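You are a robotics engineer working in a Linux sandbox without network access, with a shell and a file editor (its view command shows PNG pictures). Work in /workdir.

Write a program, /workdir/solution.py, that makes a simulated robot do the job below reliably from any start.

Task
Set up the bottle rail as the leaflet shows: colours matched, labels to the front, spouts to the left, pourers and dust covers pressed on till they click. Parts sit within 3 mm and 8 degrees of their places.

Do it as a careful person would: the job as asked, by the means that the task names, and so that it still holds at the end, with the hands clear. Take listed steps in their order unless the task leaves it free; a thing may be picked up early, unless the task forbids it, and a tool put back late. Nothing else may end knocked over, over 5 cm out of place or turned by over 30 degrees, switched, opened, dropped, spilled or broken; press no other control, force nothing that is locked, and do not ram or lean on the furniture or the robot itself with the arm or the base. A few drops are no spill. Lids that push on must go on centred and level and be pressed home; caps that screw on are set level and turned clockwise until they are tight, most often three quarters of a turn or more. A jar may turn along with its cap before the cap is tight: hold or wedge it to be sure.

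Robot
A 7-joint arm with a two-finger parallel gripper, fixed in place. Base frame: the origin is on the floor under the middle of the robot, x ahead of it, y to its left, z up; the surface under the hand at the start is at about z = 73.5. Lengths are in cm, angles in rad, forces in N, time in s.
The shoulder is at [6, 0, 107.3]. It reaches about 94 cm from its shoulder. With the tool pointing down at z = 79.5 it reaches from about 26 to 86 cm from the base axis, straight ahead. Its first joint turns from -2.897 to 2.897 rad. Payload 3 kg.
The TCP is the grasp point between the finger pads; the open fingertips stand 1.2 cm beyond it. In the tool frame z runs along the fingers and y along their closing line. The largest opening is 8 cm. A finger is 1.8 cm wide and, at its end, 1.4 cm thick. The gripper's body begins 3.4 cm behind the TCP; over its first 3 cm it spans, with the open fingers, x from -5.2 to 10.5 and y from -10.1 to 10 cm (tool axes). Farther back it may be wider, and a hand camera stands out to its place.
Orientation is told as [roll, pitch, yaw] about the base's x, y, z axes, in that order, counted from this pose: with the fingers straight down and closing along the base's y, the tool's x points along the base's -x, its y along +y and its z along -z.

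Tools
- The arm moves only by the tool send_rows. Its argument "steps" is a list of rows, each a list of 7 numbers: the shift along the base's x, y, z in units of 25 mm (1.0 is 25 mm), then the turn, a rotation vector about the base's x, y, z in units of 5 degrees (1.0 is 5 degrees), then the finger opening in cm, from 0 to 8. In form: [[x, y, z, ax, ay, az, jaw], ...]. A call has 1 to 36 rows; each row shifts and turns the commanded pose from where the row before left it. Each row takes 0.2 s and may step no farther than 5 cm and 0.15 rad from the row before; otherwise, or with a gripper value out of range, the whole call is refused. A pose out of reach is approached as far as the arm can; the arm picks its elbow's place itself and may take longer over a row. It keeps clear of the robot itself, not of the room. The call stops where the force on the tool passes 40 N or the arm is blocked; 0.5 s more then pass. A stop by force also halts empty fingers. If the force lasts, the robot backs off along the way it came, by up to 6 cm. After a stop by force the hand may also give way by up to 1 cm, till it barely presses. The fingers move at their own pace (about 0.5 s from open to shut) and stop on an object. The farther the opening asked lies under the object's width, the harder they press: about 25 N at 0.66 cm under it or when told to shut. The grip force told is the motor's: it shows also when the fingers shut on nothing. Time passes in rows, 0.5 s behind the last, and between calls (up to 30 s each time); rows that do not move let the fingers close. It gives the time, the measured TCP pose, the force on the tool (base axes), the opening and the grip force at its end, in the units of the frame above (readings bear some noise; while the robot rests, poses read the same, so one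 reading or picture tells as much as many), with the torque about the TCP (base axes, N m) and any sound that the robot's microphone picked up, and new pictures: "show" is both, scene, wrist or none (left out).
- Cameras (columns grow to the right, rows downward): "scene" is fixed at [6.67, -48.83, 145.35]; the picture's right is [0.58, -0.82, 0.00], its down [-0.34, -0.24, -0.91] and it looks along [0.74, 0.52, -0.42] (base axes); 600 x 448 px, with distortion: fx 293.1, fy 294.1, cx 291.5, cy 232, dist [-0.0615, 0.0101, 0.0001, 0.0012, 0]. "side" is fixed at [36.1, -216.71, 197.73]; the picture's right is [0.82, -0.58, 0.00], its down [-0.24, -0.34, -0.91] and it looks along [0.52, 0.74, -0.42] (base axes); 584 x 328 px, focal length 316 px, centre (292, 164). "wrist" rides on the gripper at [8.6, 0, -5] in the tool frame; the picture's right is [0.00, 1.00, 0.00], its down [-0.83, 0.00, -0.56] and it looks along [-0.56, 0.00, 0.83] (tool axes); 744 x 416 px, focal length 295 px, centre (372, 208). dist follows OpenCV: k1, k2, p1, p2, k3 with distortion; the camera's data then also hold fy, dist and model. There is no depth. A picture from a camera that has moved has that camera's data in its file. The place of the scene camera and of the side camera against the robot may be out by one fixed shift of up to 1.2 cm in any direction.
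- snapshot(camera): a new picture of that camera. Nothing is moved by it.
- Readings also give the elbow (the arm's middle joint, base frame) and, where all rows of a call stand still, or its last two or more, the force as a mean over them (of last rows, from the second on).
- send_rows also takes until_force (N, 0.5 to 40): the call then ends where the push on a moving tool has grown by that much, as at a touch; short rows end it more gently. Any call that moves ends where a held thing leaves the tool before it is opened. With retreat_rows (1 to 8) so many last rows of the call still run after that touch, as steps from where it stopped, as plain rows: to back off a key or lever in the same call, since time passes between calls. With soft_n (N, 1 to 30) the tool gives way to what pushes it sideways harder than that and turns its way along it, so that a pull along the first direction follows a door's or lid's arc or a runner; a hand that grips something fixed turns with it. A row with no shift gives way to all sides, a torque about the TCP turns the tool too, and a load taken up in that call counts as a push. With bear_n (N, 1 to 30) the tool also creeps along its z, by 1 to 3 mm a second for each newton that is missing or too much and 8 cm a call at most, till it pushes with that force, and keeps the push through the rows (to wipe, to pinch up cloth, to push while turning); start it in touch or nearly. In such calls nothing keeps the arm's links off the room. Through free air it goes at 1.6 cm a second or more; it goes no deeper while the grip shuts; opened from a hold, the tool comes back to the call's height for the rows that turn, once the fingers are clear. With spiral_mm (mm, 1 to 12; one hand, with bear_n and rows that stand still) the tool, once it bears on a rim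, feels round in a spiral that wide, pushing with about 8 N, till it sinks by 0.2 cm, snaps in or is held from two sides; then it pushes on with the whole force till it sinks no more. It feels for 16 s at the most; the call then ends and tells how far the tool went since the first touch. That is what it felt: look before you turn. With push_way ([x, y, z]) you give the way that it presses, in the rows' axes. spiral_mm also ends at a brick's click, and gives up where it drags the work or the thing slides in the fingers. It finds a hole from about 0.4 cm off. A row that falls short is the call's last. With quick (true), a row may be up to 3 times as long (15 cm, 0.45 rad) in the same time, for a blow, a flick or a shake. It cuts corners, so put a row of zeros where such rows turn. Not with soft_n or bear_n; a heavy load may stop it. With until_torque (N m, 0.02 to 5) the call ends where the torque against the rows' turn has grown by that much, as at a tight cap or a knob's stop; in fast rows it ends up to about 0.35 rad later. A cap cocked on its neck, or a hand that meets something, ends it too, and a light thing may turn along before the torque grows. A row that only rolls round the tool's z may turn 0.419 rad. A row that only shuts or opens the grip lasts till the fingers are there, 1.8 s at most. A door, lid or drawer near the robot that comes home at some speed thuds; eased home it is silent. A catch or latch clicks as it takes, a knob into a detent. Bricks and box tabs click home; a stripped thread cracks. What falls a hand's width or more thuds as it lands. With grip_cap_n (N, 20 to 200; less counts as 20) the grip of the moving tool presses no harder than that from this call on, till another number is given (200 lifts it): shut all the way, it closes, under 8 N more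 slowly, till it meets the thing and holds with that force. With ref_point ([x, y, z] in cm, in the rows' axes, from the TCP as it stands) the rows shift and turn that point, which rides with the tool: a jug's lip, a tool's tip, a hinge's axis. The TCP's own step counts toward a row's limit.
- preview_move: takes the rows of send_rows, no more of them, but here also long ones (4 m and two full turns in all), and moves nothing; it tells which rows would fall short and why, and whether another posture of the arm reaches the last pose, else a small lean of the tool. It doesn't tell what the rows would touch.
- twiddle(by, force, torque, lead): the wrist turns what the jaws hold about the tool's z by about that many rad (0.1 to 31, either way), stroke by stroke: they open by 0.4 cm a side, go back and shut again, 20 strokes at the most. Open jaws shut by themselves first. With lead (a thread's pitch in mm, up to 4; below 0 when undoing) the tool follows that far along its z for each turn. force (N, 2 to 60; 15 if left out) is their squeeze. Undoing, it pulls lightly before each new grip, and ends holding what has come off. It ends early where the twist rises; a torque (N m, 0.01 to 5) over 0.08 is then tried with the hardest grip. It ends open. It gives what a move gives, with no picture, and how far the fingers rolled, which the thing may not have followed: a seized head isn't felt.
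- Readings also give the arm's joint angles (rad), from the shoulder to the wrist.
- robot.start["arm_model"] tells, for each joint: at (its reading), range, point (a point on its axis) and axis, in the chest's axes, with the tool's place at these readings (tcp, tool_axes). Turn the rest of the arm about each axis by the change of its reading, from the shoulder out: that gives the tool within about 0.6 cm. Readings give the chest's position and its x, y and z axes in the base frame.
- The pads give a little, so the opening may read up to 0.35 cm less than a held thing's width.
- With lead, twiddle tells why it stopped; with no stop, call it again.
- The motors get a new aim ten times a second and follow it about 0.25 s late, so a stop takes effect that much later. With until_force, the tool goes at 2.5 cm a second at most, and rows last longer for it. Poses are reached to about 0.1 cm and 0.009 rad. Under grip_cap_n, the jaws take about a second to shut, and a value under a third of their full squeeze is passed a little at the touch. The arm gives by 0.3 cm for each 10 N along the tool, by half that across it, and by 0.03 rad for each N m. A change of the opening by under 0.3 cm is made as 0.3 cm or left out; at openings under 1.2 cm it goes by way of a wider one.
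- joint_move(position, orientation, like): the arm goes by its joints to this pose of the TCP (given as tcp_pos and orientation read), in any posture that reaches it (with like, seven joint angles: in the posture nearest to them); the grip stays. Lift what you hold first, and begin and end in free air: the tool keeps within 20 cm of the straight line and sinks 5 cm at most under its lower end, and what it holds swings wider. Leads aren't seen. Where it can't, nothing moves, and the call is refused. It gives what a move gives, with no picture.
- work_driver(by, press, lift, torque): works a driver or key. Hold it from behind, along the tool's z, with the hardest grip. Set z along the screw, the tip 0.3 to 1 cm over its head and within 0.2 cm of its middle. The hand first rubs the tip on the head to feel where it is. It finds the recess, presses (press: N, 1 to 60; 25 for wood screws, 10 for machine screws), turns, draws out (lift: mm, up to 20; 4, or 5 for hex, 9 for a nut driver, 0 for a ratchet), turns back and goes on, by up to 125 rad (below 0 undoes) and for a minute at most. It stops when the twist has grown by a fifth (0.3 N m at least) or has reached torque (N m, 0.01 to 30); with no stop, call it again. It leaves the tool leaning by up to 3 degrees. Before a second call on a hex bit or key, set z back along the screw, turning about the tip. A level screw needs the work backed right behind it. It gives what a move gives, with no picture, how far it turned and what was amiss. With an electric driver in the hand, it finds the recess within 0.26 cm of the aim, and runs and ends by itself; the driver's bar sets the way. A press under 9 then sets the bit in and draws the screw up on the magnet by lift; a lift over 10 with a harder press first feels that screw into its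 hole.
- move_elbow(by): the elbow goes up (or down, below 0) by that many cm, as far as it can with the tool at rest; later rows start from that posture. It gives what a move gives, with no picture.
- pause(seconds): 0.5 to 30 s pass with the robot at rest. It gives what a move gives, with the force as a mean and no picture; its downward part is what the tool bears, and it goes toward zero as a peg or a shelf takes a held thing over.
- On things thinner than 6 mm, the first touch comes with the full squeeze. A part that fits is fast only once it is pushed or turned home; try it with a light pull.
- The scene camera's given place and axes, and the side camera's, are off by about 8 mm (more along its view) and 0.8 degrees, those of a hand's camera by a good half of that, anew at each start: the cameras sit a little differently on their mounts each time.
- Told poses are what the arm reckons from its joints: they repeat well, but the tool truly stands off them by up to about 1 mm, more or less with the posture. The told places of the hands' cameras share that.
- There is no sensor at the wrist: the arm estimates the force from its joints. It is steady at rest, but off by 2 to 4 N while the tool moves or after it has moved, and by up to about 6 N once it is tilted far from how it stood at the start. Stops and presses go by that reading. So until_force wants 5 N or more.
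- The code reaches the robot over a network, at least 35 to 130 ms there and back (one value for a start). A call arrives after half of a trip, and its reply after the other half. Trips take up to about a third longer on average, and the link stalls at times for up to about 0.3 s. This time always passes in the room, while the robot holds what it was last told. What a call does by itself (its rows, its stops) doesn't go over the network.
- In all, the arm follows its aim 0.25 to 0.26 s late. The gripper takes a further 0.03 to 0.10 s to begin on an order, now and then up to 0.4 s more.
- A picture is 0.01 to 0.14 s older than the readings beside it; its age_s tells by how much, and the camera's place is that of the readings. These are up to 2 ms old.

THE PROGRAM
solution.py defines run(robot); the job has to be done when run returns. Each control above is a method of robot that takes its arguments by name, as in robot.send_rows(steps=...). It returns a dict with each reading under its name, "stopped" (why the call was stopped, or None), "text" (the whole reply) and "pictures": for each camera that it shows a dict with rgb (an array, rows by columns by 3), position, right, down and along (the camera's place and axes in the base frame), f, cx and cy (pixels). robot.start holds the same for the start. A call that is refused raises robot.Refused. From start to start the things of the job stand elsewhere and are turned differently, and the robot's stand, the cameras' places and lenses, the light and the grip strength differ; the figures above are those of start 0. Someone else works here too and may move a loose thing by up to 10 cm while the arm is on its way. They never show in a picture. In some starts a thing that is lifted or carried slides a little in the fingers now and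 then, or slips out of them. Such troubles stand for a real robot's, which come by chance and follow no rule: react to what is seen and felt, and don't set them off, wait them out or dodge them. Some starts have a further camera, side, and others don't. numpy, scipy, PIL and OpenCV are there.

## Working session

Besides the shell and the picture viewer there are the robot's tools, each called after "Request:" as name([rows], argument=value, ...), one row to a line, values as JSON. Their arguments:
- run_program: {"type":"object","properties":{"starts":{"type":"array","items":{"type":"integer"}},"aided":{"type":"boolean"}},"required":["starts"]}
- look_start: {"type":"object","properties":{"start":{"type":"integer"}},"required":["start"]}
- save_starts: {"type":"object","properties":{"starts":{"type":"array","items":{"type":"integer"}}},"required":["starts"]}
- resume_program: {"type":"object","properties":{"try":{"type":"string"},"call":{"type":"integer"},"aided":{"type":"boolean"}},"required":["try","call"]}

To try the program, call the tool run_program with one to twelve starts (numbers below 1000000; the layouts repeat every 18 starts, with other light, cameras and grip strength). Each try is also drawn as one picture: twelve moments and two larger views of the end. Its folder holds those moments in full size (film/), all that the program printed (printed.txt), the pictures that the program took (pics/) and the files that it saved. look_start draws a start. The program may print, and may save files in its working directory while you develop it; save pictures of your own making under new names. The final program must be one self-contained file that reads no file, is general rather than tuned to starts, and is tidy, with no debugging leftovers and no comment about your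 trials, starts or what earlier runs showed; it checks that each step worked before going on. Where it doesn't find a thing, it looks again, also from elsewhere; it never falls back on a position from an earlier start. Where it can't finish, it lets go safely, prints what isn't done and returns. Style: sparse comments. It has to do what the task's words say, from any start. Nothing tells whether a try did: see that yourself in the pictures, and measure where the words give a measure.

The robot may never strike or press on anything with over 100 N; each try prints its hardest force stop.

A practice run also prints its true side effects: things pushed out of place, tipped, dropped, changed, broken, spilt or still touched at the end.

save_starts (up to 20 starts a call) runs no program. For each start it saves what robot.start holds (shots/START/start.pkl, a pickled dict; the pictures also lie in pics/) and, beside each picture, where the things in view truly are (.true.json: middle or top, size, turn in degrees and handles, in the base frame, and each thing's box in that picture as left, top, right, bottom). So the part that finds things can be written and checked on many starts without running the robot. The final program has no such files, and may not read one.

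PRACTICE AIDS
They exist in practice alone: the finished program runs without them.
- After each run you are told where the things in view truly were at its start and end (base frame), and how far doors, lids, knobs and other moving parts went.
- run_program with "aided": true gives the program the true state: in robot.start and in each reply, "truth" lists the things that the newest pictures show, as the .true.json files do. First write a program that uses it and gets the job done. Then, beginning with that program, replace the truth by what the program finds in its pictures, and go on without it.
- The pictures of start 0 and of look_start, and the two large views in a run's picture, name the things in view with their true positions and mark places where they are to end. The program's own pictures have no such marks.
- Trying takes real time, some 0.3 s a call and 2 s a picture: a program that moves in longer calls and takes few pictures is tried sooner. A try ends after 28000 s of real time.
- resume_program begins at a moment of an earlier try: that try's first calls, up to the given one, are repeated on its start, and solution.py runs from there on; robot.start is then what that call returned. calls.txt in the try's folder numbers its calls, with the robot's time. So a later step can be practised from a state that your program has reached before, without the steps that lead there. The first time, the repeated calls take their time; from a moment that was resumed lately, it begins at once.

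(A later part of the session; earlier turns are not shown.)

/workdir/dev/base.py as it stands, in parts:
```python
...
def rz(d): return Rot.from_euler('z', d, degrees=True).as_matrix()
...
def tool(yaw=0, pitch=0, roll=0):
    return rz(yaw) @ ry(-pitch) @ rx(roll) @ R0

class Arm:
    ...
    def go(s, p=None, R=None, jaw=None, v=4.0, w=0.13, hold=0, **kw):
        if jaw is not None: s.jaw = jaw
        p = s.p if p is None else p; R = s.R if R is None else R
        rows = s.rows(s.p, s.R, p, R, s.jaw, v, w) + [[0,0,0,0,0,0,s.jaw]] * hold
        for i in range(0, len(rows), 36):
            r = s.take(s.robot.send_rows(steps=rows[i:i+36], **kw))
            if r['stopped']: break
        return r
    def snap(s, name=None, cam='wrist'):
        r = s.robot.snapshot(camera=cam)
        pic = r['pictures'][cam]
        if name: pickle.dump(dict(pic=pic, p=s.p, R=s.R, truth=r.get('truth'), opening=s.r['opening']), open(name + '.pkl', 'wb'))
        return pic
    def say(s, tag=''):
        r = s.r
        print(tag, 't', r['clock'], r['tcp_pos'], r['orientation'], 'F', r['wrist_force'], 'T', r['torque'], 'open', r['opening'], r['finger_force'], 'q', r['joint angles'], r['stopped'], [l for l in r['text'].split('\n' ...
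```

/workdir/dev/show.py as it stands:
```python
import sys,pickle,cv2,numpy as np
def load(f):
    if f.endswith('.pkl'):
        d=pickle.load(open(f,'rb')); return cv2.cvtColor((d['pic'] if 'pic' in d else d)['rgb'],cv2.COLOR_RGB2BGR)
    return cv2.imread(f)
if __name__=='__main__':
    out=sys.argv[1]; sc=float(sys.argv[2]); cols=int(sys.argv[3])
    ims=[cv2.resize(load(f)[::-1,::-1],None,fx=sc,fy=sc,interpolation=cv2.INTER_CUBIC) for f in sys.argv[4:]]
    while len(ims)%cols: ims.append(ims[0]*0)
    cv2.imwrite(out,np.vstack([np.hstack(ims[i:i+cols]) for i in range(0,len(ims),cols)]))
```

```bash
cd /workdir; cut -c1-230 runs/005_start7/printed.txt | sed 's/ q \[.*\] None/ /' | head -90; python3 - <<'EOF'
import sys; sys.path.insert(0,'dev')
from show import *
R='runs/005_start7/'
ims=[load(R+f's{i}.pkl') for i in range(5)]; ims.append(ims[0]*0)
cv2.imwrite('v/a.png',np.vstack([np.hstack(ims[:3]),np.hstack(ims[3:])]))
EOF
```

```text
arrive t 2.5 [60.01, 20.06, 94.95] [-0.002, 0.0, 0.0] F [0.4, -0.2, 1.7] T [-0.11, 0.14, 0.1] open 8.0 0.1  []
zero t 3.4 [60.0, 20.01, 94.97] [0.0, 0.0, 0.0] F [0.5, -0.1, 1.7] T [-0.14, 0.14, 0.09] open 8.0 0.0  []
zero t 4.2 [60.0, 20.01, 94.97] [0.0, 0.0, 0.0] F [0.5, -0.1, 1.7] T [-0.12, 0.12, 0.09] open 8.0 0.2  []
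zero t 5.0 [60.0, 20.02, 94.95] [0.0, 0.0, 0.0] F [0.5, -0.1, 1.7] T [-0.1, 0.14, 0.1] open 8.0 0.0  []
pause t 6.6 [60.0, 20.03, 94.95] [0.0, 0.0, 0.0] F [0.5, -0.2, 1.7] T [-0.11, 0.14, 0.09] open 8.0 0.0  []
['wrist'] [51.34 20.06 99.95] [ 0.5627 -0.0011 -0.8267]
[51.34 20.06 99.95] [ 0.5628 -0.0011 -0.8267]
x+0.05 t 8.3 [60.09, 20.01, 94.95] [0.0, 0.0, 0.0] F [0.7, -0.3, 1.4] T [0.0, 0.09, 0.08] open 8.0 0.1  []
[51.43 20.03 99.98]
x+0.05 t 9.3 [60.1, 20.01, 94.97] [0.0, 0.0, 0.0] F [0.7, -0.3, 1.4] T [0.0, 0.1, 0.08] open 8.0 0.1  []
[51.43 20.03 99.99]
x+0.05 t 10.2 [60.17, 20.02, 94.95] [0.0, 0.0, 0.0] F [0.2, -0.4, 0.7] T [-0.06, 0.03, 0.03] open 8.0 0.0  []
[51.51 20.01 99.98]
x+0.05 t 11.1 [60.22, 20.03, 94.98] [0.0, 0.0, 0.0] F [-0.1, -0.5, 0.4] T [-0.03, -0.05, -0.02] open 8.0 0.0  []
[ 51.56  20.03 100.  ]
x+0.05 t 12.2 [60.21, 20.05, 95.0] [0.0, 0.0, 0.0] F [0.1, -0.4, 0.5] T [-0.03, -0.05, -0.02] open 8.0 0.0  []
[ 51.56  20.03 100.  ]
ry+0.0017 t 13.1 [60.21, 20.05, 95.0] [0.0, 0.0, 0.0] F [0.1, -0.5, 0.5] T [-0.01, -0.03, -0.02] open 8.0 0.1  []
ry+0.0017 t 13.9 [60.21, 20.05, 95.0] [0.0, 0.0, 0.0] F [0.1, -0.4, 0.5] T [-0.01, -0.03, -0.01] open 8.0 0.0  []
ry+0.0017 t 14.7 [60.21, 20.05, 95.0] [0.0, 0.0, 0.0] F [0.0, -0.4, 0.4] T [-0.05, -0.04, -0.02] open 8.0 0.1  []
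ry+0.0017 t 15.5 [60.22, 20.04, 95.0] [0.002, 0.009, 0.0] F [0.1, -0.6, 0.0] T [0.04, -0.01, -0.06] open 8.0 0.0  []
rep t 18.7 [72.1, 24.94, 94.98] [0.0, 0.0, 1.569] F [0.1, -1.1, 1.1] T [0.04, -0.04, -0.06] open 8.0 0.0  []
rep t 19.5 [71.99, 25.05, 95.03] [-0.004, 0.0, 1.576] F [1.1, -0.1, 1.2] T [0.01, 0.14, 0.04] open 8.0 0.1  []
rep t 20.4 [72.01, 24.93, 95.0] [-0.002, 0.0, 1.565] F [1.4, 0.3, 0.9] T [-0.05, 0.16, 0.15] open 8.0 0.1  []
rep t 21.2 [71.99, 25.04, 95.0] [0.003, -0.002, 1.573] F [0.5, -0.7, 1.9] T [-0.07, -0.03, 0.02] open 8.0 0.0  []
rep2 t 23.2 [72.01, 24.92, 91.91] [0.003, -0.002, 1.573] F [0.8, -1.3, 1.6] T [0.07, 0.13, 0.2] open 8.0 0.1  []
rep2 t 24.0 [72.01, 25.05, 92.07] [-0.005, 0.0, 1.564] F [0.0, -1.5, 1.3] T [0.1, -0.01, 0.11] open 8.0 0.0  []
rep2 t 24.8 [72.0, 24.97, 91.96] [0.004, -0.002, 1.573] F [-0.6, -0.8, 1.0] T [0.05, -0.15, 0.03] open 8.0 0.0  []
rep2 t 25.6 [72.0, 25.02, 92.01] [0.004, -0.002, 1.573] F [-0.4, -1.1, 1.1] T [0.1, -0.09, -0.01] open 8.0 0.1  []
{'stopped': None, 'text': 'would fall short: row 1 (row 1: the arm is stretched; short by 13.1 cm and 0.0 rad; no clear posture reaches the last pose from here)', 'would fall short': 'row 1 (row 1: the arm is stretched; short by 1
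{'stopped': None, 'text': 'every row is in reach', 'every row is in reach': '', 'pictures': {}}
touch table t 33.1 [39.99, 20.01, 74.74] [-0.005, 0.0, 0.005] F [0.0, -0.7, 2.0] T [0.01, -0.09, -0.06] open 0.0 27.7 q [0.365, 0.405, 0.077, 2.66, -0.41, 0.086, 0.84] stopped in row 10: the force on the tool changed by as much as
clock: 33.1
tcp_pos: [39.99, 20.01, 74.74]
orientation: [-0.005, 0.0, 0.005]
wrist_force: [0.0, -0.7, 2.0]
torque: [0.01, -0.09, -0.06]
opening: 0.0
finger_force: 27.7
joint angles: [0.365, 0.405, 0.077, 2.66, -0.41, 0.086, 0.84]
elbow: [24.48, 7.72, 133.09]
joints allow a turn about the tool's z of: [2.443, -5.061]
chest position: [-0.01, -0.0, 107.33]
chest axes: [[1.0, 0.0, 0.0], [0.0, 1.0, 0.0], [0.0, 0.0, 1.0]]
stopped in row 10: the force on the tool changed by as much as was asked; the commanded pose now lies on the row's line, as far along as the tool got
touch board t 37.2 [50.03, 20.07, 75.64] [-0.005, 0.0, 0.005] F [0.0, 0.7, 1.2] T [-0.13, -0.1, 0.03] open 0.0 27.8 q [0.206, 0.494, 0.171, 2.395, -0.319, 0.272, 0.66] stopped in row 7: the force on the tool changed by as much as 
clock: 37.2
tcp_pos: [50.03, 20.07, 75.64]
orientation: [-0.005, 0.0, 0.005]
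wrist_force: [0.0, 0.7, 1.2]
torque: [-0.13, -0.1, 0.03]
opening: 0.0
finger_force: 27.8
joint angles: [0.206, 0.494, 0.171, 2.395, -0.319, 0.272, 0.66]
elbow: [27.38, 5.92, 131.3]
joints allow a turn about the tool's z of: [2.443, -4.887]
chest position: [-0.01, -0.0, 107.33]
chest axes: [[1.0, 0.0, 0.0], [0.0, 1.0, 0.0], [0.0, 0.0, 1.0]]
stopped in row 7: the force on the tool changed by as much as was asked; the commanded pose now lies on the row's line, as far along as the tool got
pause t 38.8 [50.03, 20.08, 75.63] [-0.005, -0.002, 0.005] F [-0.1, 0.8, 1.4] T [-0.15, -0.12, 0.05] open 0.0 28.5  []
 t 39.6 [49.93, 19.95, 76.98] [-0.005, 0.0, 0.007] F [0.3, 0.6, 0.3] T [-0.15, 0.05, -0.04] open 8.0 0.0  []
touch board open t 41.5 [50.06, 19.95, 75.67] [-0.004, 0.0, 0.007] F [-0.2, -0.5, 1.6] T [0.06, 0.07, 0.14] open 8.0 0.0 q [0.202, 0.494, 0.171, 2.396, -0.318, 0.272, 0.653] stopped in row 7: the force on the tool changed by as mu
pause t 43.1 [50.06, 19.95, 75.67] [-0.004, 0.0, 0.007] F [0.2, -0.6, 1.1] T [0.03, 0.06, 0.12] open 8.0 0.0  []
touch cam 30 t 50.9 [58.07, 20.05, 75.92] [0.005, -0.524, -0.002] F [-0.3, 0.5, 2.0] T [-0.12, 0.01, 0.16] open 2.95 0.1 q [1.018, 0.798, -0.691, 2.33, -0.541, -0.374, 1.159] stopped in row 22: the force on the tool changed by as 
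touch cam 40 t 57.7 [58.04, 19.96, 76.71] [-0.002, -0.691, -0.003] F [-2.9, -1.1, 8.0] T [0.02, 1.09, 0.25] open 2.95 0.0 q [1.243, 0.963, -0.841, 2.388, -0.298, -0.557, 1.152] stopped in row 21: the force on the tool changed by a
touch cam 50 t 62.4 [57.99, 19.99, 79.22] [-0.005, -0.761, -0.004] F [0.4, 0.2, 1.3] T [-0.13, 0.31, 0.2] open 2.95 0.1  []
 t 68.6 [46.58, 18.95, 80.98] [-0.005, 0.523, 0.004] F [-0.8, 0.5, 0.2] T [-0.21, -0.23, -0.17] open 2.95 0.0  []
touch back -30 t 72.9 [46.57, 19.02, 76.12] [-0.009, 0.52, 0.0] F [0.2, 0.9, 2.8] T [-0.42, 0.01, -0.12] open 2.95 0.2 q [0.696, 0.574, -0.304, 2.159, 0.424, 0.976, 0.058] stopped in row 18: the force on the tool changed by as muc
 t 77.5 [46.45, 19.12, 80.98] [0.001, 0.786, 0.0] F [-0.8, 0.5, 0.4] T [-0.23, 0.02, -0.1] open 2.95 0.1  []
touch back -45 t 81.1 [46.56, 19.09, 77.35] [-0.002, 0.782, -0.004] F [-0.9, 1.7, 2.5] T [-0.5, 0.07, -0.11] open 2.95 0.1 q [0.616, 0.681, -0.281, 1.955, 0.414, 1.332, 0.058] stopped in row 15: the force on the tool changed by as
 t 85.5 [46.45, 19.08, 80.99] [-0.007, 0.964, -0.005] F [-1.1, 1.0, 0.3] T [-0.38, -0.04, -0.06] open 2.95 0.0  []
touch back -55 t 88.6 [46.57, 19.09, 78.13] [-0.016, 0.96, -0.011] F [0.2, 1.6, 0.0] T [-0.36, 0.09, 0.01] open 2.95 0.1 q [0.553, 0.773, -0.25, 1.803, 0.398, 1.562, 0.072] stopped in row 12: the force on the tool changed by as mu
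 t 93.0 [46.57, 19.0, 81.03] [0.016, 1.138, 0.014] F [-1.6, 2.1, -0.2] T [-0.52, 0.07, 0.0] open 2.95 0.1  []
touch back -65 t 95.4 [46.61, 19.01, 79.06] [0.009, 1.136, 0.009] F [-0.7, 2.4, 1.0] T [-0.42, -0.01, -0.04] open 2.95 0.1 q [0.487, 0.869, -0.211, 1.653, 0.393, 1.778, 0.079] stopped in row 9: the force on the tool changed by as 
 t 103.7 [26.03, -34.99, 128.0] [0.002, 0.002, -0.963] F [0.8, 0.7, 0.9] T [-0.2, 0.05, 0.09] open 8.0 0.0  []
 t 105.0 [24.09, -37.96, 136.06] [-0.257, 0.005, -0.958] F [1.3, 0.8, 0.8] T [-0.25, 0.23, -0.06] open 8.0 0.2  []
 t 106.6 [29.93, -35.98, 136.03] [0.169, -0.002, -0.962] F [-0.9, -0.1, 0.8] T [-0.03, -0.07, 0.03] open 8.0 0.1  []
 t 109.9 [24.0, -38.07, 135.93] [0.0, -0.005, 0.614] F [1.0, -0.5, 0.2] T [0.06, 0.17, 0.07] open 8.0 0.1  []
 t 113.2 [23.99, -34.05, 136.11] [-0.002, 0.003, 2.183] F [0.7, -1.3, 1.2] T [0.11, 0.05, 0.11] open 8.0 0.2  []
```

```bash
cd /workdir; cat dev/base.py > solution.py; cat >> solution.py <<'EOF'

def run(robot):
    a = Arm(robot)
    a.go([40, 20, 95], tool(), jaw=3)
    for t in (-30, -45, -55, -65):
        a.go([28, 22, 85], tool(0, t), jaw=3); a.go([28, 22, 79]); a.say()
        r = a.go([28, 22, 72], until_force=6, v=0.3); a.say('touch back %d' % t)
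        a.go([28, 22, 85])
    a.go([35, 20, 90], tool())
    for t in (-25, -35, -45, -55):
        a.go([28, 22, 86], tool(0, t) @ rz(-180), jaw=3); a.go([28, 22, 81]); a.say()
        r = a.go([28, 22, 72], until_force=6, v=0.3); a.say('touch cam %d' % t)
        a.go([28, 22, 86])
    a.go([35, 20, 95], tool(90))
    for t in (15, 25, 35, -25):
        a.go([33, 22, 85], tool(90, 0, t), jaw=0); a.go([33, 22, 81]); a.say()
        r = a.go([33, 22, 72], until_force=6, v=0.3); a.say('touch wing %d' % t)
        a.go([33, 22, 85])
    a.go([40, 0, 110], tool(0)); a.go([35, -15, 120], tool(35), jaw=8)
    k = 0
    for p, R in (([26, -35, 132], tool(-55, 0, 0)), ([26, -35, 137], tool(-55, 0, 0)), ([26, -35, 137], tool(35, 0, 0)), ([26, -35, 137], tool(125, 0, 0)), ([26, -35, 141], tool(35, -60, 0))):
        a.go(p, R, hold=2); a.say(); a.snap('s%d' % k, 'scene'); k += 1
EOF
sed -i 's/a.go(\[35, 20, 90\], tool())/a.go([35, 20, 90], tool()); a.go([35, 20, 90], tool(100))/' solution.py
```

```text
(no output)
```

Request:
run_program(starts=[0], aided=true)

```text
start 0: the program ran to its end; ended at 122 s after 64 calls; force stops 0; side effects: none; picture: runs/006_start0/film.png
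truly, at the start (base frame, cm): house gin bottle middle [69.0, -13.0, 82.6], turned -78.0 degrees; green neck ring middle [60.2, 44.5, 75.0], turned 33.0 degrees; house rum bottle middle [60.5, -8.0, 82.6], turned -110.0 degrees; red neck ring middle [71.6, 51.3, 75.0], turned -172.0 degrees; house vodka bottle middle [69.0, -3.0, 82.6], turned -65.0 degrees; blue neck ring middle [61.3, 23.4, 75.0], turned 58.0 degrees; house tequila bottle middle [60.5, -18.0, 82.6], turned -98.0 degrees; yellow neck ring middle [58.9, 54.6, 75.0], turned -110.0 degrees; green pourer middle [52.5, 47.0, 78.2], turned -50.0 degrees; dust cover middle [51.0, 8.0, 76.9], turned -90.0 degrees; red pourer middle [51.0, 32.0, 78.2], turned -150.0 degrees; dust cover middle [51.0, 1.0, 76.9], turned -90.0 degrees; blue pourer middle [52.0, 57.6, 76.0], turned -164.0 degrees; dust cover middle [49.7, -5.0, 75.9], turned 87.0 degrees; yellow pourer middle [52.5, 39.5, 78.2], turned -15.0 degrees; dust cover middle [51.0, -13.0, 76.9], turned -90.0 degrees
truly, at the end (base frame, cm): house gin bottle middle [69.0, -13.0, 82.6], turned -78.0 degrees; green neck ring middle [60.2, 44.5, 75.0], turned 33.0 degrees; house rum bottle middle [60.5, -8.0, 82.6], turned -110.0 degrees; red neck ring middle [71.6, 51.3, 75.0], turned -172.0 degrees; house vodka bottle middle [69.0, -3.0, 82.6], turned -65.0 degrees; blue neck ring middle [61.3, 23.4, 75.0], turned 58.0 degrees; house tequila bottle middle [60.5, -18.0, 82.6], turned -98.0 degrees; yellow neck ring middle [58.9, 54.6, 75.0], turned -110.0 degrees; green pourer middle [52.5, 47.0, 78.2], turned -50.0 degrees; dust cover middle [51.0, 8.0, 76.9], turned -90.0 degrees; red pourer middle [51.0, 32.0, 78.2], turned -150.0 degrees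; dust cover middle [51.0, 1.0, 76.9], turned -90.0 degrees; blue pourer middle [52.0, 57.6, 76.0], turned -164.0 degrees; dust cover middle [49.7, -5.0, 75.9], turned 87.0 degrees; yellow pourer middle [52.5, 39.5, 78.2], turned -15.0 degrees; dust cover middle [51.0, -13.0, 76.9], turned -90.0 degrees
6] stopped in row 23: the force on the tool changed by as much as was asked; the commanded pose now lies on the row's line, as far along as the tool got []
 t 77.9 [33.02, 22.09, 80.97] [0.44, 0.002, 1.574] F [-0.8, 0.7, -1.1] T [0.06, -0.17, 0.15] open 0.0 17.3 q [0.641, 0.185, -0.031, 2.62, 0.374, 0.742, -1.293] None []
touch wing 25 t 82.7 [33.02, 21.99, 75.18] [0.438, 0.002, 1.573] F [-1.1, 0.9, -0.9] T [-0.21, -0.09, 0.1] open 0.0 17.3 q [0.616, 0.374, 0.009, 2.578, 0.445, 0.602, -1.367] stopped in row 21: the force on the tool changed by as much as was asked; the commanded pose now lies on the row's line, as far along as the tool got []
 t 85.6 [32.95, 21.96, 80.98] [0.616, 0.0, 1.569] F [-2.0, -0.1, -0.1] T [0.11, -0.02, 0.27] open 0.0 17.3 q [0.578, 0.262, -0.019, 2.513, 0.394, 0.946, -1.339] None []
touch wing 35 t 89.9 [33.0, 22.02, 76.02] [0.612, -0.002, 1.569] F [-2.4, 0.7, -0.6] T [0.08, -0.11, 0.21] open 0.0 17.4 q [0.565, 0.408, 0.003, 2.48, 0.431, 0.836, -1.386] stopped in row 19: the force on the tool changed by as much as was asked; the commanded pose now lies on the row's line, as far along as the tool got []
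 t 94.6 [32.98, 22.07, 81.02] [-0.433, 0.0, 1.566] F [0.2, 1.6, -0.8] T [-0.09, 0.01, 0.02] open 0.0 17.4 q [0.246, 0.126, 0.346, 2.763, -1.939, 0.298, 0.918] None []
touch wing -25 t 99.5 [33.01, 21.97, 75.17] [-0.431, 0.0, 1.566] F [-0.6, 0.1, -1.1] T [0.08, 0.04, 0.13] open 0.0 17.2 q [0.206, 0.368, 0.393, 2.674, -2.168, 0.44, 1.127] stopped in row 22: the force on the tool changed by as much as was asked; the commanded pose now lies on the row's line, as far along as the tool got []
 t 109.1 [25.97, -34.86, 131.98] [0.0, 0.003, -0.963] F [0.8, 0.4, -2.2] T [0.12, 0.02, 0.25] open 7.95 0.1 q [-0.007, -0.621, -0.668, 1.845, -0.377, 1.796, 0.298] None []
 t 110.5 [26.04, -35.08, 137.0] [0.0, 0.002, -0.963] F [-1.1, 0.3, -0.8] T [0.08, -0.16, 0.29] open 7.95 0.0 q [0.012, -0.531, -0.677, 1.648, -0.342, 1.906, 0.255] None []
 t 114.1 [26.03, -34.95, 136.95] [0.0, 0.002, 0.613] F [-0.2, 0.0, 0.1] T [0.03, -0.12, 0.17] open 7.95 0.1 q [0.424, -0.754, -0.784, 1.625, -0.569, 2.033, -1.094] None []
 t 117.8 [26.05, -34.96, 137.0] [0.003, 0.0, 2.18] F [-0.2, 1.1, -1.8] T [-0.11, -0.11, 0.39] open 7.95 0.1 q [0.803, -1.021, -0.73, 1.576, -0.827, 2.258, -2.416] None []
 t 121.8 [26.04, -34.91, 141.07] [0.009, 1.047, 0.619] F [-0.8, 0.3, -0.8] T [-0.1, -0.08, 0.15] open 7.95 0.1 q [0.386, -0.468, -0.625, 1.775, -1.299, 2.285, -1.344] None []
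```

```bash
cd /workdir; grep touch runs/006_start0/printed.txt | cut -c1-210; python3 - <<'EOF'
import sys; sys.path.insert(0,'dev')
from show import *
R='runs/006_start0/'
def orth(f,o,ex,ey,w,h,s=30):
    d=pickle.load(open(R+f,'rb')); p=d['pic']
    u,v=np.meshgrid((np.arange(int(w*s))+.5)/s,(np.arange(int(h*s))+.5)/s)
    P=(np.array(o)+u[...,None]*ex+v[...,None]*ey)@d['R'].T+d['p']
    q=(P-p['position'])@np.array([p['right'],p['down'],p['along']]).T
    xy=q[...,:2]/q[...,2:]; r2=(xy**2).sum(-1,keepdims=True); xy=xy*(1+p['dist'][0]*r2+p['dist'][1]*r2**2)
    uv=(xy*p['f']+[p['cx'],p['cy']]).astype(np.float32)
    im=cv2.remap(p['rgb'][...,::-1].copy(),uv[...,0],uv[...,1],cv2.INTER_CUBIC)
    im=(255*(im/255.)**0.5).astype(np.uint8)
    for a in range(0,int(w)+1,2):
        for b in range(0,int(h)+1,2): cv2.drawMarker(im,(a*s,b*s),(255,0,255),cv2.MARKER_CROSS,5)
    cv2.drawMarker(im,(int(-np.dot(o,ex)*s),int(-np.dot(o,ey)*s)),(0,255,0),cv2.MARKER_CROSS,15)
    return im
X,Y,Z=np.eye(3)
a=np.hstack([orth('s1.pkl',[14,0,-20],-X,Z,26,24),orth('s3.pkl',[14,0,-20],-X,Z,26,24)])
b=np.hstack([orth('s2.pkl',[0,-12,-20],Y,Z,26,24),orth('s0.pkl',[14,0,-20],-X,Z,26,24)])
cv2.imwrite('v/a.png',np.vstack([a,b]))
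EOF
```

```text
touch back -30 t 7.6 [28.08, 21.96, 75.01] [0.002, 0.522, -0.002] F [-0.5, 0.6, 0.7] T [-0.21, 0.01, 0.28] open 3.04 0.2 q [0.494, 0.356, 0.171, 2.656, 0.463, 0.606, 0.225] stopped in row 16: the force on the t
touch back -45 t 14.6 [28.04, 21.99, 75.0] [-0.002, 0.789, 0.0] F [-0.8, 2.9, 0.4] T [-0.14, 0.09, 0.21] open 3.04 0.1 q [0.443, 0.468, 0.138, 2.491, 0.433, 0.925, 0.192] stopped in row 16: the force on the too
touch back -55 t 21.3 [27.98, 22.0, 75.18] [0.0, 0.963, 0.002] F [-0.7, 0.4, -0.1] T [0.09, 0.07, 0.14] open 3.04 0.0 q [0.405, 0.555, 0.133, 2.379, 0.415, 1.122, 0.182] stopped in row 15: the force on the tool
touch back -65 t 27.1 [28.0, 21.95, 76.32] [0.0, 1.136, -0.003] F [-1.2, -0.2, 0.1] T [0.06, -0.02, 0.16] open 3.04 0.2 q [0.367, 0.627, 0.133, 2.279, 0.407, 1.321, 0.183] stopped in row 10: the force on the to
touch cam -25 t 43.0 [27.97, 22.05, 75.02] [0.004, -0.44, 3.135] F [0.0, 0.6, -1.5] T [-0.14, 0.11, 0.13] open 3.04 0.1 q [0.953, 0.339, -0.192, 2.679, 0.702, 0.578, -3.053] stopped in row 23: the force on the 
touch cam -35 t 51.0 [27.99, 22.04, 75.02] [-0.003, -0.613, 3.138] F [-1.4, 2.1, -1.0] T [-0.07, -0.11, 0.21] open 3.04 0.1 q [0.927, 0.4, -0.239, 2.583, 0.677, 0.801, -3.087] stopped in row 22: the force on th
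touch cam -45 t 57.9 [27.98, 22.01, 76.82] [-0.004, -0.789, -3.134] F [-1.5, 0.5, -0.5] T [0.26, -0.11, 0.19] open 3.04 0.0 q [0.892, 0.426, -0.272, 2.492, 0.616, 1.047, -3.082] stopped in row 16: the force on 
touch cam -55 t 63.6 [28.06, 22.0, 78.51] [0.0, -0.96, 3.138] F [-1.7, 1.4, 1.9] T [-0.21, -0.44, 0.18] open 3.04 0.1 q [0.845, 0.475, -0.281, 2.396, 0.588, 1.267, -3.081] stopped in row 10: the force on the to
touch wing 15 t 75.0 [33.04, 21.94, 75.04] [0.264, -0.002, 1.573] F [-0.2, 0.6, -0.7] T [-0.04, 0.09, 0.26] open 0.0 17.6 q [0.649, 0.34, 0.035, 2.677, 0.447, 0.361, -1.326] stopped in row 23: the force on the 
touch wing 25 t 82.7 [33.02, 21.99, 75.18] [0.438, 0.002, 1.573] F [-1.1, 0.9, -0.9] T [-0.21, -0.09, 0.1] open 0.0 17.3 q [0.616, 0.374, 0.009, 2.578, 0.445, 0.602, -1.367] stopped in row 21: the force on the 
touch wing 35 t 89.9 [33.0, 22.02, 76.02] [0.612, -0.002, 1.569] F [-2.4, 0.7, -0.6] T [0.08, -0.11, 0.21] open 0.0 17.4 q [0.565, 0.408, 0.003, 2.48, 0.431, 0.836, -1.386] stopped in row 19: the force on the t
touch wing -25 t 99.5 [33.01, 21.97, 75.17] [-0.431, 0.0, 1.566] F [-0.6, 0.1, -1.1] T [0.08, 0.04, 0.13] open 0.0 17.2 q [0.206, 0.368, 0.393, 2.674, -2.168, 0.44, 1.127] stopped in row 22: the force on the to
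```

View /workdir/v/a.png

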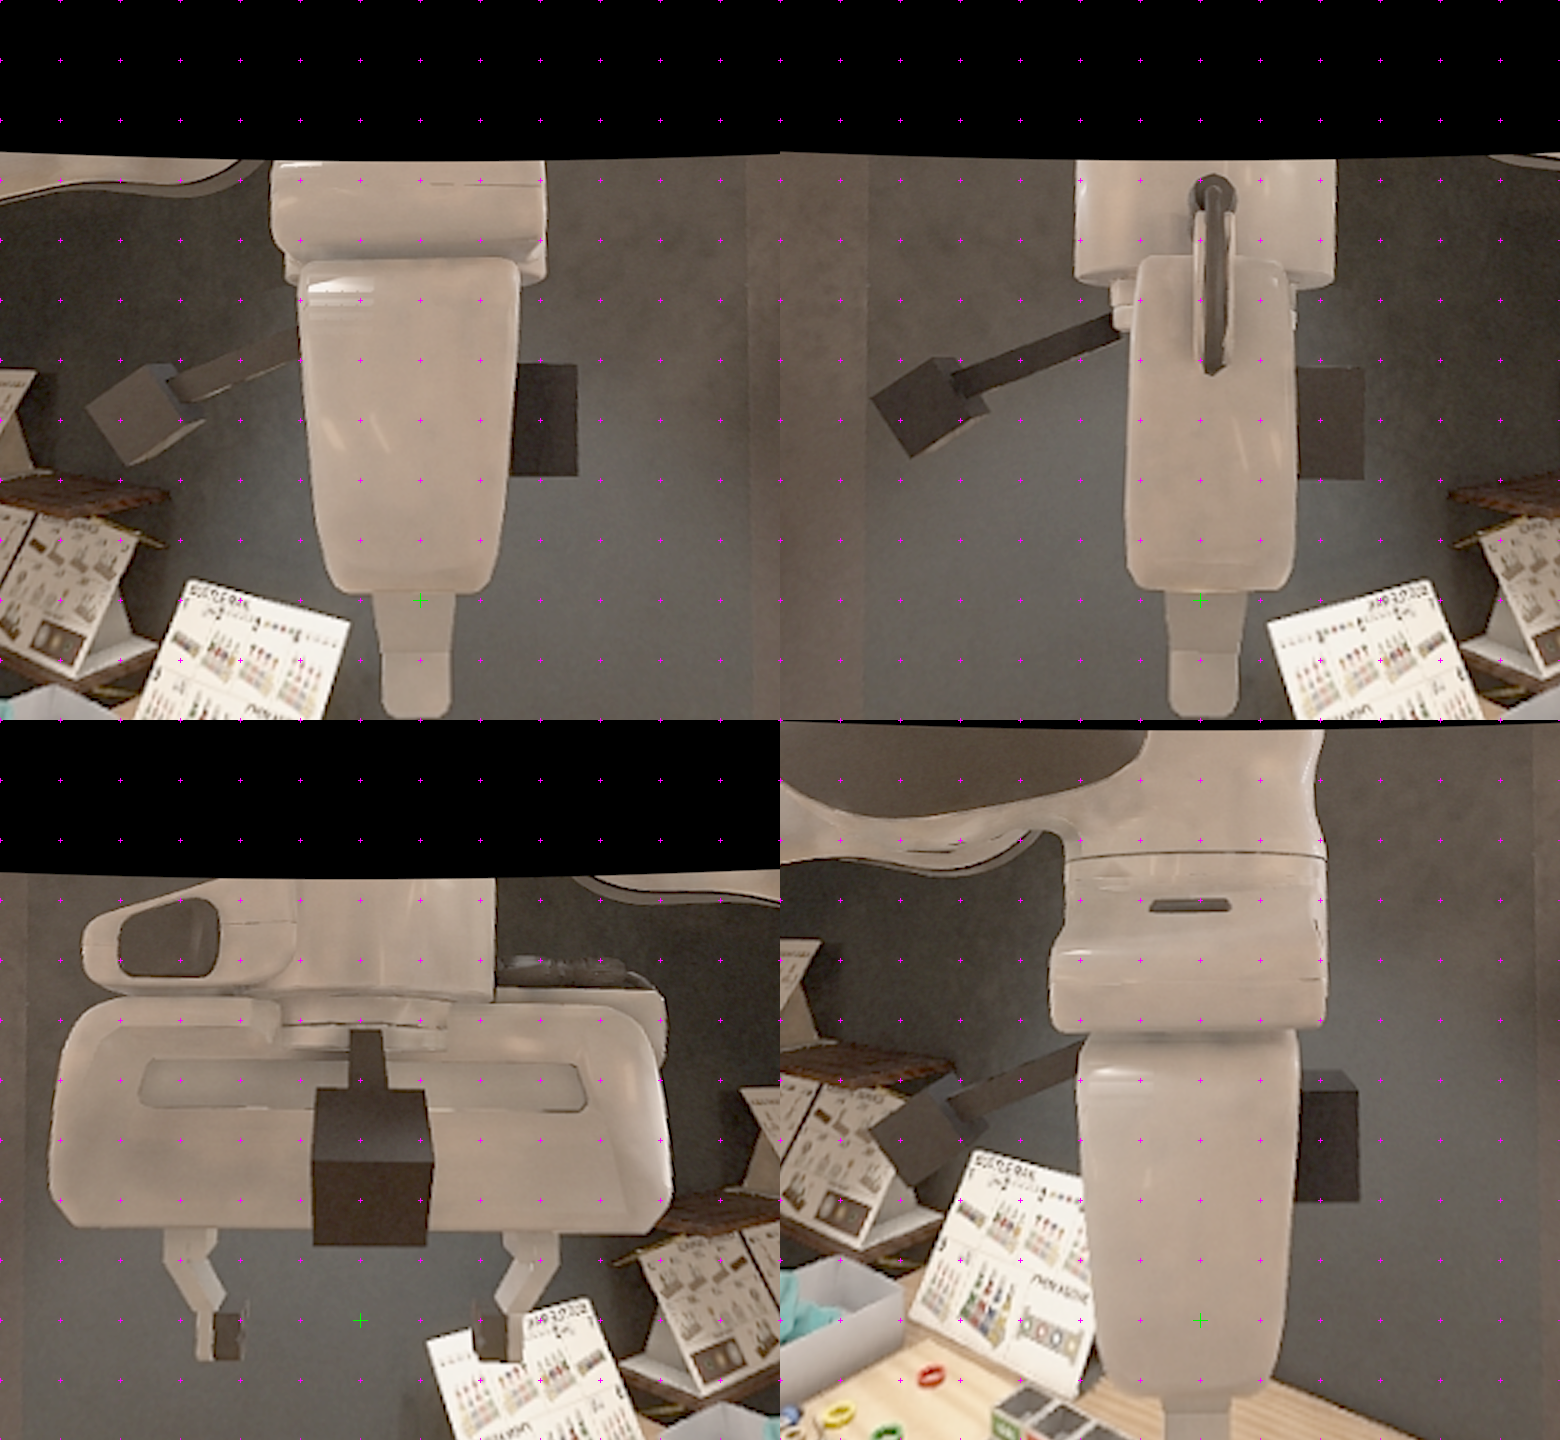

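```bash
cd /workdir; cat > dev/base.py <<'EOF'
import math, pickle
import numpy as np, cv2
from scipy.spatial.transform import Rotation as Rot

R0 = np.diag([-1.0, 1.0, -1.0])
UP = np.array([0, 0, 1.0])
def rz(d): return Rot.from_euler('z', d, degrees=True).as_matrix()
def ry(d): return Rot.from_euler('y', d, degrees=True).as_matrix()
def rx(d): return Rot.from_euler('x', d, degrees=True).as_matrix()
def tool(yaw=0, pitch=0, roll=0):
    return rz(yaw) @ ry(-pitch) @ rx(roll) @ R0
def split(R, p):
    """lean (rotation vector) and unwrapped yaw"""
    z = R[:, 2]; ax = np.cross(-UP, z); n = np.linalg.norm(ax)
    lean = ax / n * math.atan2(n, -z[2]) if n > 1e-9 else np.zeros(3)
    Y = Rot.from_rotvec(-lean).as_matrix() @ R @ R0
    mid = math.degrees(math.atan2(p[1], p[0] - 6)) + 45
    return lean, (math.degrees(math.atan2(Y[1, 0], Y[0, 0])) - mid + 180) % 360 - 180 + mid

class Arm:
    def __init__(s, robot):
        s.robot = robot; s.jaw = robot.start['opening']; s.take(robot.start); s.cp, s.cR = s.p, s.R
    def take(s, r):
        s.r = r; s.p = np.array(r['tcp_pos'], float)
        s.R = Rot.from_euler('xyz', r['orientation']).as_matrix() @ R0
        return r
    def go(s, p=None, R=None, jaw=None, v=4.0, w=0.13, hold=0, **kw):
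        if jaw is not None: s.jaw = jaw
        p = s.cp if p is None else np.array(p, float); R = s.cR if R is None else R
        (l0, y0), (l1, y1) = split(s.cR, s.cp), split(R, p)
        n = max(1, math.ceil(np.linalg.norm(p - s.cp) / v), math.ceil(math.hypot(np.linalg.norm(l1 - l0), math.radians(y1 - y0)) / w))
        rows = []; Ra = s.cR
        for i in range(1, n + 1):
            Rb = Rot.from_rotvec(l0 + (l1 - l0) * i / n).as_matrix() @ rz(y0 + (y1 - y0) * i / n) @ R0
            rows.append([float(x) for x in (*((p - s.cp) / n / 2.5), *(Rot.from_matrix(Rb @ Ra.T).as_rotvec(degrees=True) / 5), s.jaw)]); Ra = Rb
        rows += [[0,0,0,0,0,0,s.jaw]] * hold
        for i in range(0, len(rows), 36):
            r = s.take(s.robot.send_rows(steps=rows[i:i+36], **kw))
            if r['stopped']: break
        if r['stopped'] or 'bear_n' in kw or 'soft_n' in kw or np.linalg.norm(s.p - p) > 1.0:
            s.cp, s.cR = s.p, (R if Rot.from_matrix(R @ s.R.T).magnitude() < 0.03 else s.R)
        else: s.cp, s.cR = p, R
        return r
    def exact(s, p, R, **kw):
        s.go(p, R, hold=1, **kw)
        for i in range(2):
            if np.linalg.norm(s.p - p) < 0.05: break
            s.cp = s.cp + 0.7 * (s.p - p); s.go(p, R, hold=1)
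    def grip(s, jaw, **kw):
        s.jaw = jaw
        return s.take(s.robot.send_rows(steps=[[0,0,0,0,0,0,jaw]], **kw))
    def snap(s, name=None, cam='wrist'):
        r = s.robot.snapshot(camera=cam)
        pic = r['pictures'][cam]; s.truth = r.get('truth')
        if name: pickle.dump(dict(pic=pic, p=s.p, R=s.R, truth=r.get('truth'), opening=s.r['opening']), open(name + '.pkl', 'wb'))
        return pic
    def tell(s, *keys):
        print('   ', [(t['name'], t['centre'], t['yaw'], t['tilt'], t['foot_top_z']) for t in s.truth if any(k in t['name'] for k in keys)])
    def say(s, tag=''):
        r = s.r
        known = ('stopped', 'text', 'clock', 'tcp_pos', 'orientation', 'wrist_force', 'torque', 'opening', 'finger_force', 'joint angles', 'elbow', 'chest position', 'chest axes', 'truth', 'pictures')
        print(tag, 't', r['clock'], r['tcp_pos'], r['orientation'], 'F', r['wrist_force'], 'o', r['opening'], r['finger_force'], (r['stopped'] or '')[:60], {k: v for k, v in r.items() if k not in known and not k.startswith(('joints', 'stopped'))})
EOF
cat dev/base.py > solution.py; cat >> solution.py <<'EOF'

def run(robot):
    a = Arm(robot)
    T = {t['name']: t for t in robot.start['truth']}
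    pocket = dict(green=29.2, red=22.4, blue=15.6, yellow=8.8)
    names = dict(green='gin', red='rum', blue='vodka', yellow='tequila')
    a.go([55, -5, 104], tool())
    for c in ('blue', 'red', 'green', 'yellow'):
        t = T['house %s bottle' % names[c]]; x, y, _ = t['centre']; R = tool(t['yaw'] + 90)
        a.go([x, y, 108], R, jaw=5); a.exact([x, y, 93.5], R); a.go([x, y, 89], v=1.5, hold=1); a.grip(0); a.say('grip ' + c)
        a.go([x, y, 107], v=3, hold=1); a.say('lifted'); a.snap('b1' + c); a.tell(names[c])
        a.go([72, pocket[c], 107], tool()); a.exact([72, pocket[c], 94.8], tool(), v=3); a.say('over'); a.snap('b2' + c); a.tell(names[c])
        a.go([72, pocket[c], 88.5], v=0.4, until_force=6); a.say('down')
        a.grip(4.5); a.go([72, pocket[c], 95]); a.snap('b3' + c); a.tell(names[c])
    for c in ('green',):
        x, y, _ = T[c + ' neck ring']['centre']; R = tool(90)
        a.go([x, y - 8, 100], R, jaw=6); a.go([x, y - 8, 90], R); a.snap('r0' + c); a.tell(c + ' neck')
        a.go([x, y - 8, 100], R)
EOF
```

```text
(no output)
```

Request:
run_program(starts=[0], aided=true)

```text
start 0: the program ran to its end; ended at 90 s after 66 calls; force stops 0; side effects: none; picture: runs/007_start0/film.png
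truly, at the start (base frame, cm): house gin bottle middle [69.0, -13.0, 82.6], turned -78.0 degrees; green neck ring middle [60.2, 44.5, 75.0], turned 33.0 degrees; house rum bottle middle [60.5, -8.0, 82.6], turned -110.0 degrees; red neck ring middle [71.6, 51.3, 75.0], turned -172.0 degrees; house vodka bottle middle [69.0, -3.0, 82.6], turned -65.0 degrees; blue neck ring middle [61.3, 23.4, 75.0], turned 58.0 degrees; house tequila bottle middle [60.5, -18.0, 82.6], turned -98.0 degrees; yellow neck ring middle [58.9, 54.6, 75.0], turned -110.0 degrees; green pourer middle [52.5, 47.0, 78.2], turned -50.0 degrees; dust cover middle [51.0, 8.0, 76.9], turned -90.0 degrees; red pourer middle [51.0, 32.0, 78.2], turned -150.0 degrees; dust cover middle [51.0, 1.0, 76.9], turned -90.0 degrees; blue pourer middle [52.0, 57.6, 76.0], turned -164.0 degrees; dust cover middle [49.7, -5.0, 75.9], turned 87.0 degrees; yellow pourer middle [52.5, 39.5, 78.2], turned -15.0 degrees; dust cover middle [51.0, -13.0, 76.9], turned -90.0 degrees
truly, at the end (base frame, cm): house gin bottle middle [72.0, 29.3, 83.2], turned -90.0 degrees; green neck ring middle [60.2, 44.5, 75.0], turned 33.0 degrees; house rum bottle middle [72.0, 22.5, 83.2], turned -91.0 degrees; red neck ring middle [71.6, 51.3, 75.0], turned -172.0 degrees; house vodka bottle middle [72.0, 15.6, 83.2], turned -90.0 degrees; blue neck ring middle [61.3, 23.4, 75.0], turned 58.0 degrees; house tequila bottle middle [71.9, 8.7, 83.2], turned -90.0 degrees; yellow neck ring middle [58.9, 54.6, 75.0], turned -110.0 degrees; green pourer middle [52.5, 47.0, 78.2], turned -50.0 degrees; dust cover middle [51.0, 8.0, 76.9], turned -90.0 degrees; red pourer middle [51.0, 32.0, 78.2], turned -150.0 degrees; dust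 cover middle [51.0, 1.0, 76.9], turned -90.0 degrees; blue pourer middle [52.1, 57.1, 76.0], turned -75.0 degrees; dust cover middle [49.7, -5.0, 75.9], turned 87.0 degrees; yellow pourer middle [52.5, 39.5, 78.2], turned -15.0 degrees; dust cover middle [51.0, -13.0, 76.9], turned -90.0 degrees
14.6 [71.99, 15.61, 94.84] [0.002, 0.002, 0.003] F [0.1, 1.7, -5.2] o 2.7 25.5  {}
    [('house vodka bottle', [71.9, 15.6, 88.5], -90.0, 0, [80.2, 96.7])]
down t 18.4 [72.09, 15.67, 89.56] [0.002, 0.002, 0.005] F [-1.2, 0.7, -3.2] o 2.7 25.0 stopped in row 16: the force on the tool changed by as much  {}
    [('house vodka bottle', [72.0, 15.6, 83.2], -90.0, 0, [74.9, 91.4])]
grip red t 27.9 [60.44, -7.98, 88.98] [-0.007, -0.002, -0.347] F [0.4, 0.2, -0.9] o 2.7 25.1  {'mean force': [0.32, -0.07, -0.83]}
lifted t 29.9 [60.41, -7.99, 106.95] [0.0, 0.0, -0.347] F [0.2, 0.6, -3.7] o 2.7 25.1  {}
    [('house rum bottle', [60.5, -8.0, 100.6], -110.0, 0, [92.4, 108.9])]
over t 36.0 [72.02, 22.32, 94.82] [0.002, 0.0, -0.002] F [-1.3, 2.7, -6.3] o 2.7 25.5  {}
    [('house rum bottle', [72.1, 22.4, 88.5], -90.0, 1, [80.2, 96.8])]
down t 39.9 [72.01, 22.38, 89.52] [0.002, 0.0, -0.002] F [-0.2, 1.1, -5.5] o 2.7 25.4 stopped in row 16: the force on the tool changed by as much  {}
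    [('house rum bottle', [72.0, 22.5, 83.2], -91.0, 0, [74.9, 91.4])]
grip green t 48.3 [69.01, -12.95, 88.99] [0.002, 0.004, 0.213] F [1.1, 0.9, 0.4] o 2.7 24.6  {'mean force': [0.94, 1.01, 0.25]}
lifted t 50.3 [69.02, -12.99, 107.02] [0.0, 0.004, 0.213] F [-1.6, 0.8, -5.9] o 2.7 25.1  {}
    [('house gin bottle', [69.0, -13.0, 100.7], -78.0, 0, [92.4, 109.0])]
over t 54.9 [71.98, 29.24, 94.82] [-0.004, 0.002, 0.002] F [-1.8, 1.2, -6.2] o 2.7 24.7  {}
    [('house gin bottle', [72.0, 29.2, 88.5], -90.0, 0, [80.2, 96.8])]
down t 58.7 [72.01, 29.32, 89.53] [-0.002, 0.0, 0.002] F [-0.8, 1.0, -4.2] o 2.7 25.2 stopped in row 16: the force on the tool changed by as much  {}
    [('house gin bottle', [72.0, 29.3, 83.2], -90.0, 0, [74.9, 91.4])]
grip yellow t 70.2 [60.47, -18.0, 89.0] [0.004, -0.002, -0.143] F [-0.8, 0.7, -1.8] o 2.7 24.9  {'mean force': [-0.73, 0.93, -2.01]}
lifted t 72.2 [60.5, -17.94, 107.04] [0.004, -0.002, -0.143] F [1.2, 0.8, -5.5] o 2.7 24.8  {}
    [('house tequila bottle', [60.5, -18.0, 100.7], -98.0, 0, [92.4, 108.9])]
over t 78.1 [71.93, 8.75, 94.81] [0.002, -0.002, 0.002] F [-1.0, 2.0, -4.8] o 2.7 25.3  {}
    [('house tequila bottle', [72.0, 8.7, 88.5], -90.0, 0, [80.2, 96.7])]
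down t 81.9 [71.97, 8.75, 89.57] [0.002, -0.002, 0.002] F [0.4, 1.0, -3.1] o 2.7 25.1 stopped in row 16: the force on the tool changed by as much  {}
    [('house tequila bottle', [71.9, 8.7, 83.2], -90.0, 0, [74.9, 91.4])]
    [('green neck ring', [60.2, 44.5, 75.0], 33.0, 0, [74.4, 75.6])]
```

```bash
cd /workdir; tail -8 runs/007_start0/calls.txt; cat dev/base.py > solution.py; cat >> solution.py <<'EOF'

def run(robot):
    a = Arm(robot)
    B = dict(green=(72, 29.3), red=(72, 22.5), blue=(72, 15.6), yellow=(71.9, 8.7))
    rings = dict(green=(60.2, 44.5), blue=(61.3, 23.4), yellow=(58.9, 54.6), red=(71.6, 51.3))
    for c in ('green', 'blue', 'red', 'yellow'):
        x, y = rings[c]; R = tool(0); Rp = tool(0); q = np.array([0, 0, 0.75])
        if c == 'red': R = tool(30, 22); Rp = tool(0, 22)
        if c == 'yellow': R = tool(90)
        if c == 'green': R = tool(-20)
        p = np.array([x, y, 75.0]) - R @ q + (0.2 if c == 'red' else 0) * UP
        q = R.T @ (np.array([x, y, 75.0]) - p)
        a.go(a.cp * [1, 1, 0] + 100 * UP); a.go(p + 24 * UP, R, jaw=5.6); a.exact(p + 2.5 * UP, R); a.snap('r0' + c); a.go(p, v=1, hold=1); a.say('at'); a.grip(0); a.say('grip ' + c)
        a.go(p + 22 * UP, v=3, hold=1); a.snap('r1' + c); a.tell(c + ' neck')
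        p = np.array([*B[c], 92.6]) - Rp @ q
        a.go(p + 4 * UP, Rp); a.exact(p, Rp); a.say('over'); a.snap('r2' + c); a.tell(c + ' neck')
        a.go(p - 6 * UP, v=0.4, until_force=6); a.say('down')
        a.grip(5.2); a.go(p + 1 * UP, v=2); a.snap('r3' + c); a.tell(c + ' neck', 'bottle')
    for c, x, y, yaw, err in (('red', 51, 32, -150, 0), ('yellow', 52.5, 39.5, -15, 12), ('green', 52.5, 47, -50, -25)):
        R = tool(yaw + 90 + 90 + err); Rp = tool(90)
        p = np.array([x, y, 79.25])
        a.go(a.cp * [1, 1, 0] + 102 * UP); a.go(p + 22 * UP, R, jaw=3.5); a.exact(p + 4.5 * UP, R); a.snap('p0' + c); a.go(p, v=1, hold=1); a.say('at'); a.grip(0); a.say('grip ' + c)
        a.snap('p1' + c); a.tell(c + ' pour')
        a.go(p + 3 * UP, v=1); a.go(p + 23 * UP, v=3, hold=1); a.snap('p2' + c); a.tell(c + ' pour')
        p = np.array([*B[c], 91.4 + 0.4 + 4.65])
        a.go(p + 6 * UP, Rp); a.exact(p, Rp); a.say('over'); a.snap('p3' + c); a.tell(c + ' pour')
        a.go(p - 2.5 * UP, v=0.2, until_force=5); a.say('down'); a.snap('p4' + c); a.tell(c + ' pour')
        for k in range(7):
            a.go(a.cp - 0.15 * UP, v=0.1, hold=1); a.say('press')
            if a.r['wrist_force'][2] > 28: break
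        a.snap('p5' + c); a.tell(c + ' pour')
        a.go(a.p + 0.6 * UP, v=0.3); a.grip(3); a.go(p + 5 * UP, v=2); a.snap('p6' + c); a.tell(c + ' pour', 'bottle')
EOF
```

```text
59 81.9 s send_rows
60 82.8 s send_rows
61 83.8 s send_rows
62 83.8 s snapshot
63 87.0 s send_rows
64 88.2 s send_rows
65 88.3 s snapshot
66 89.6 s send_rows
```

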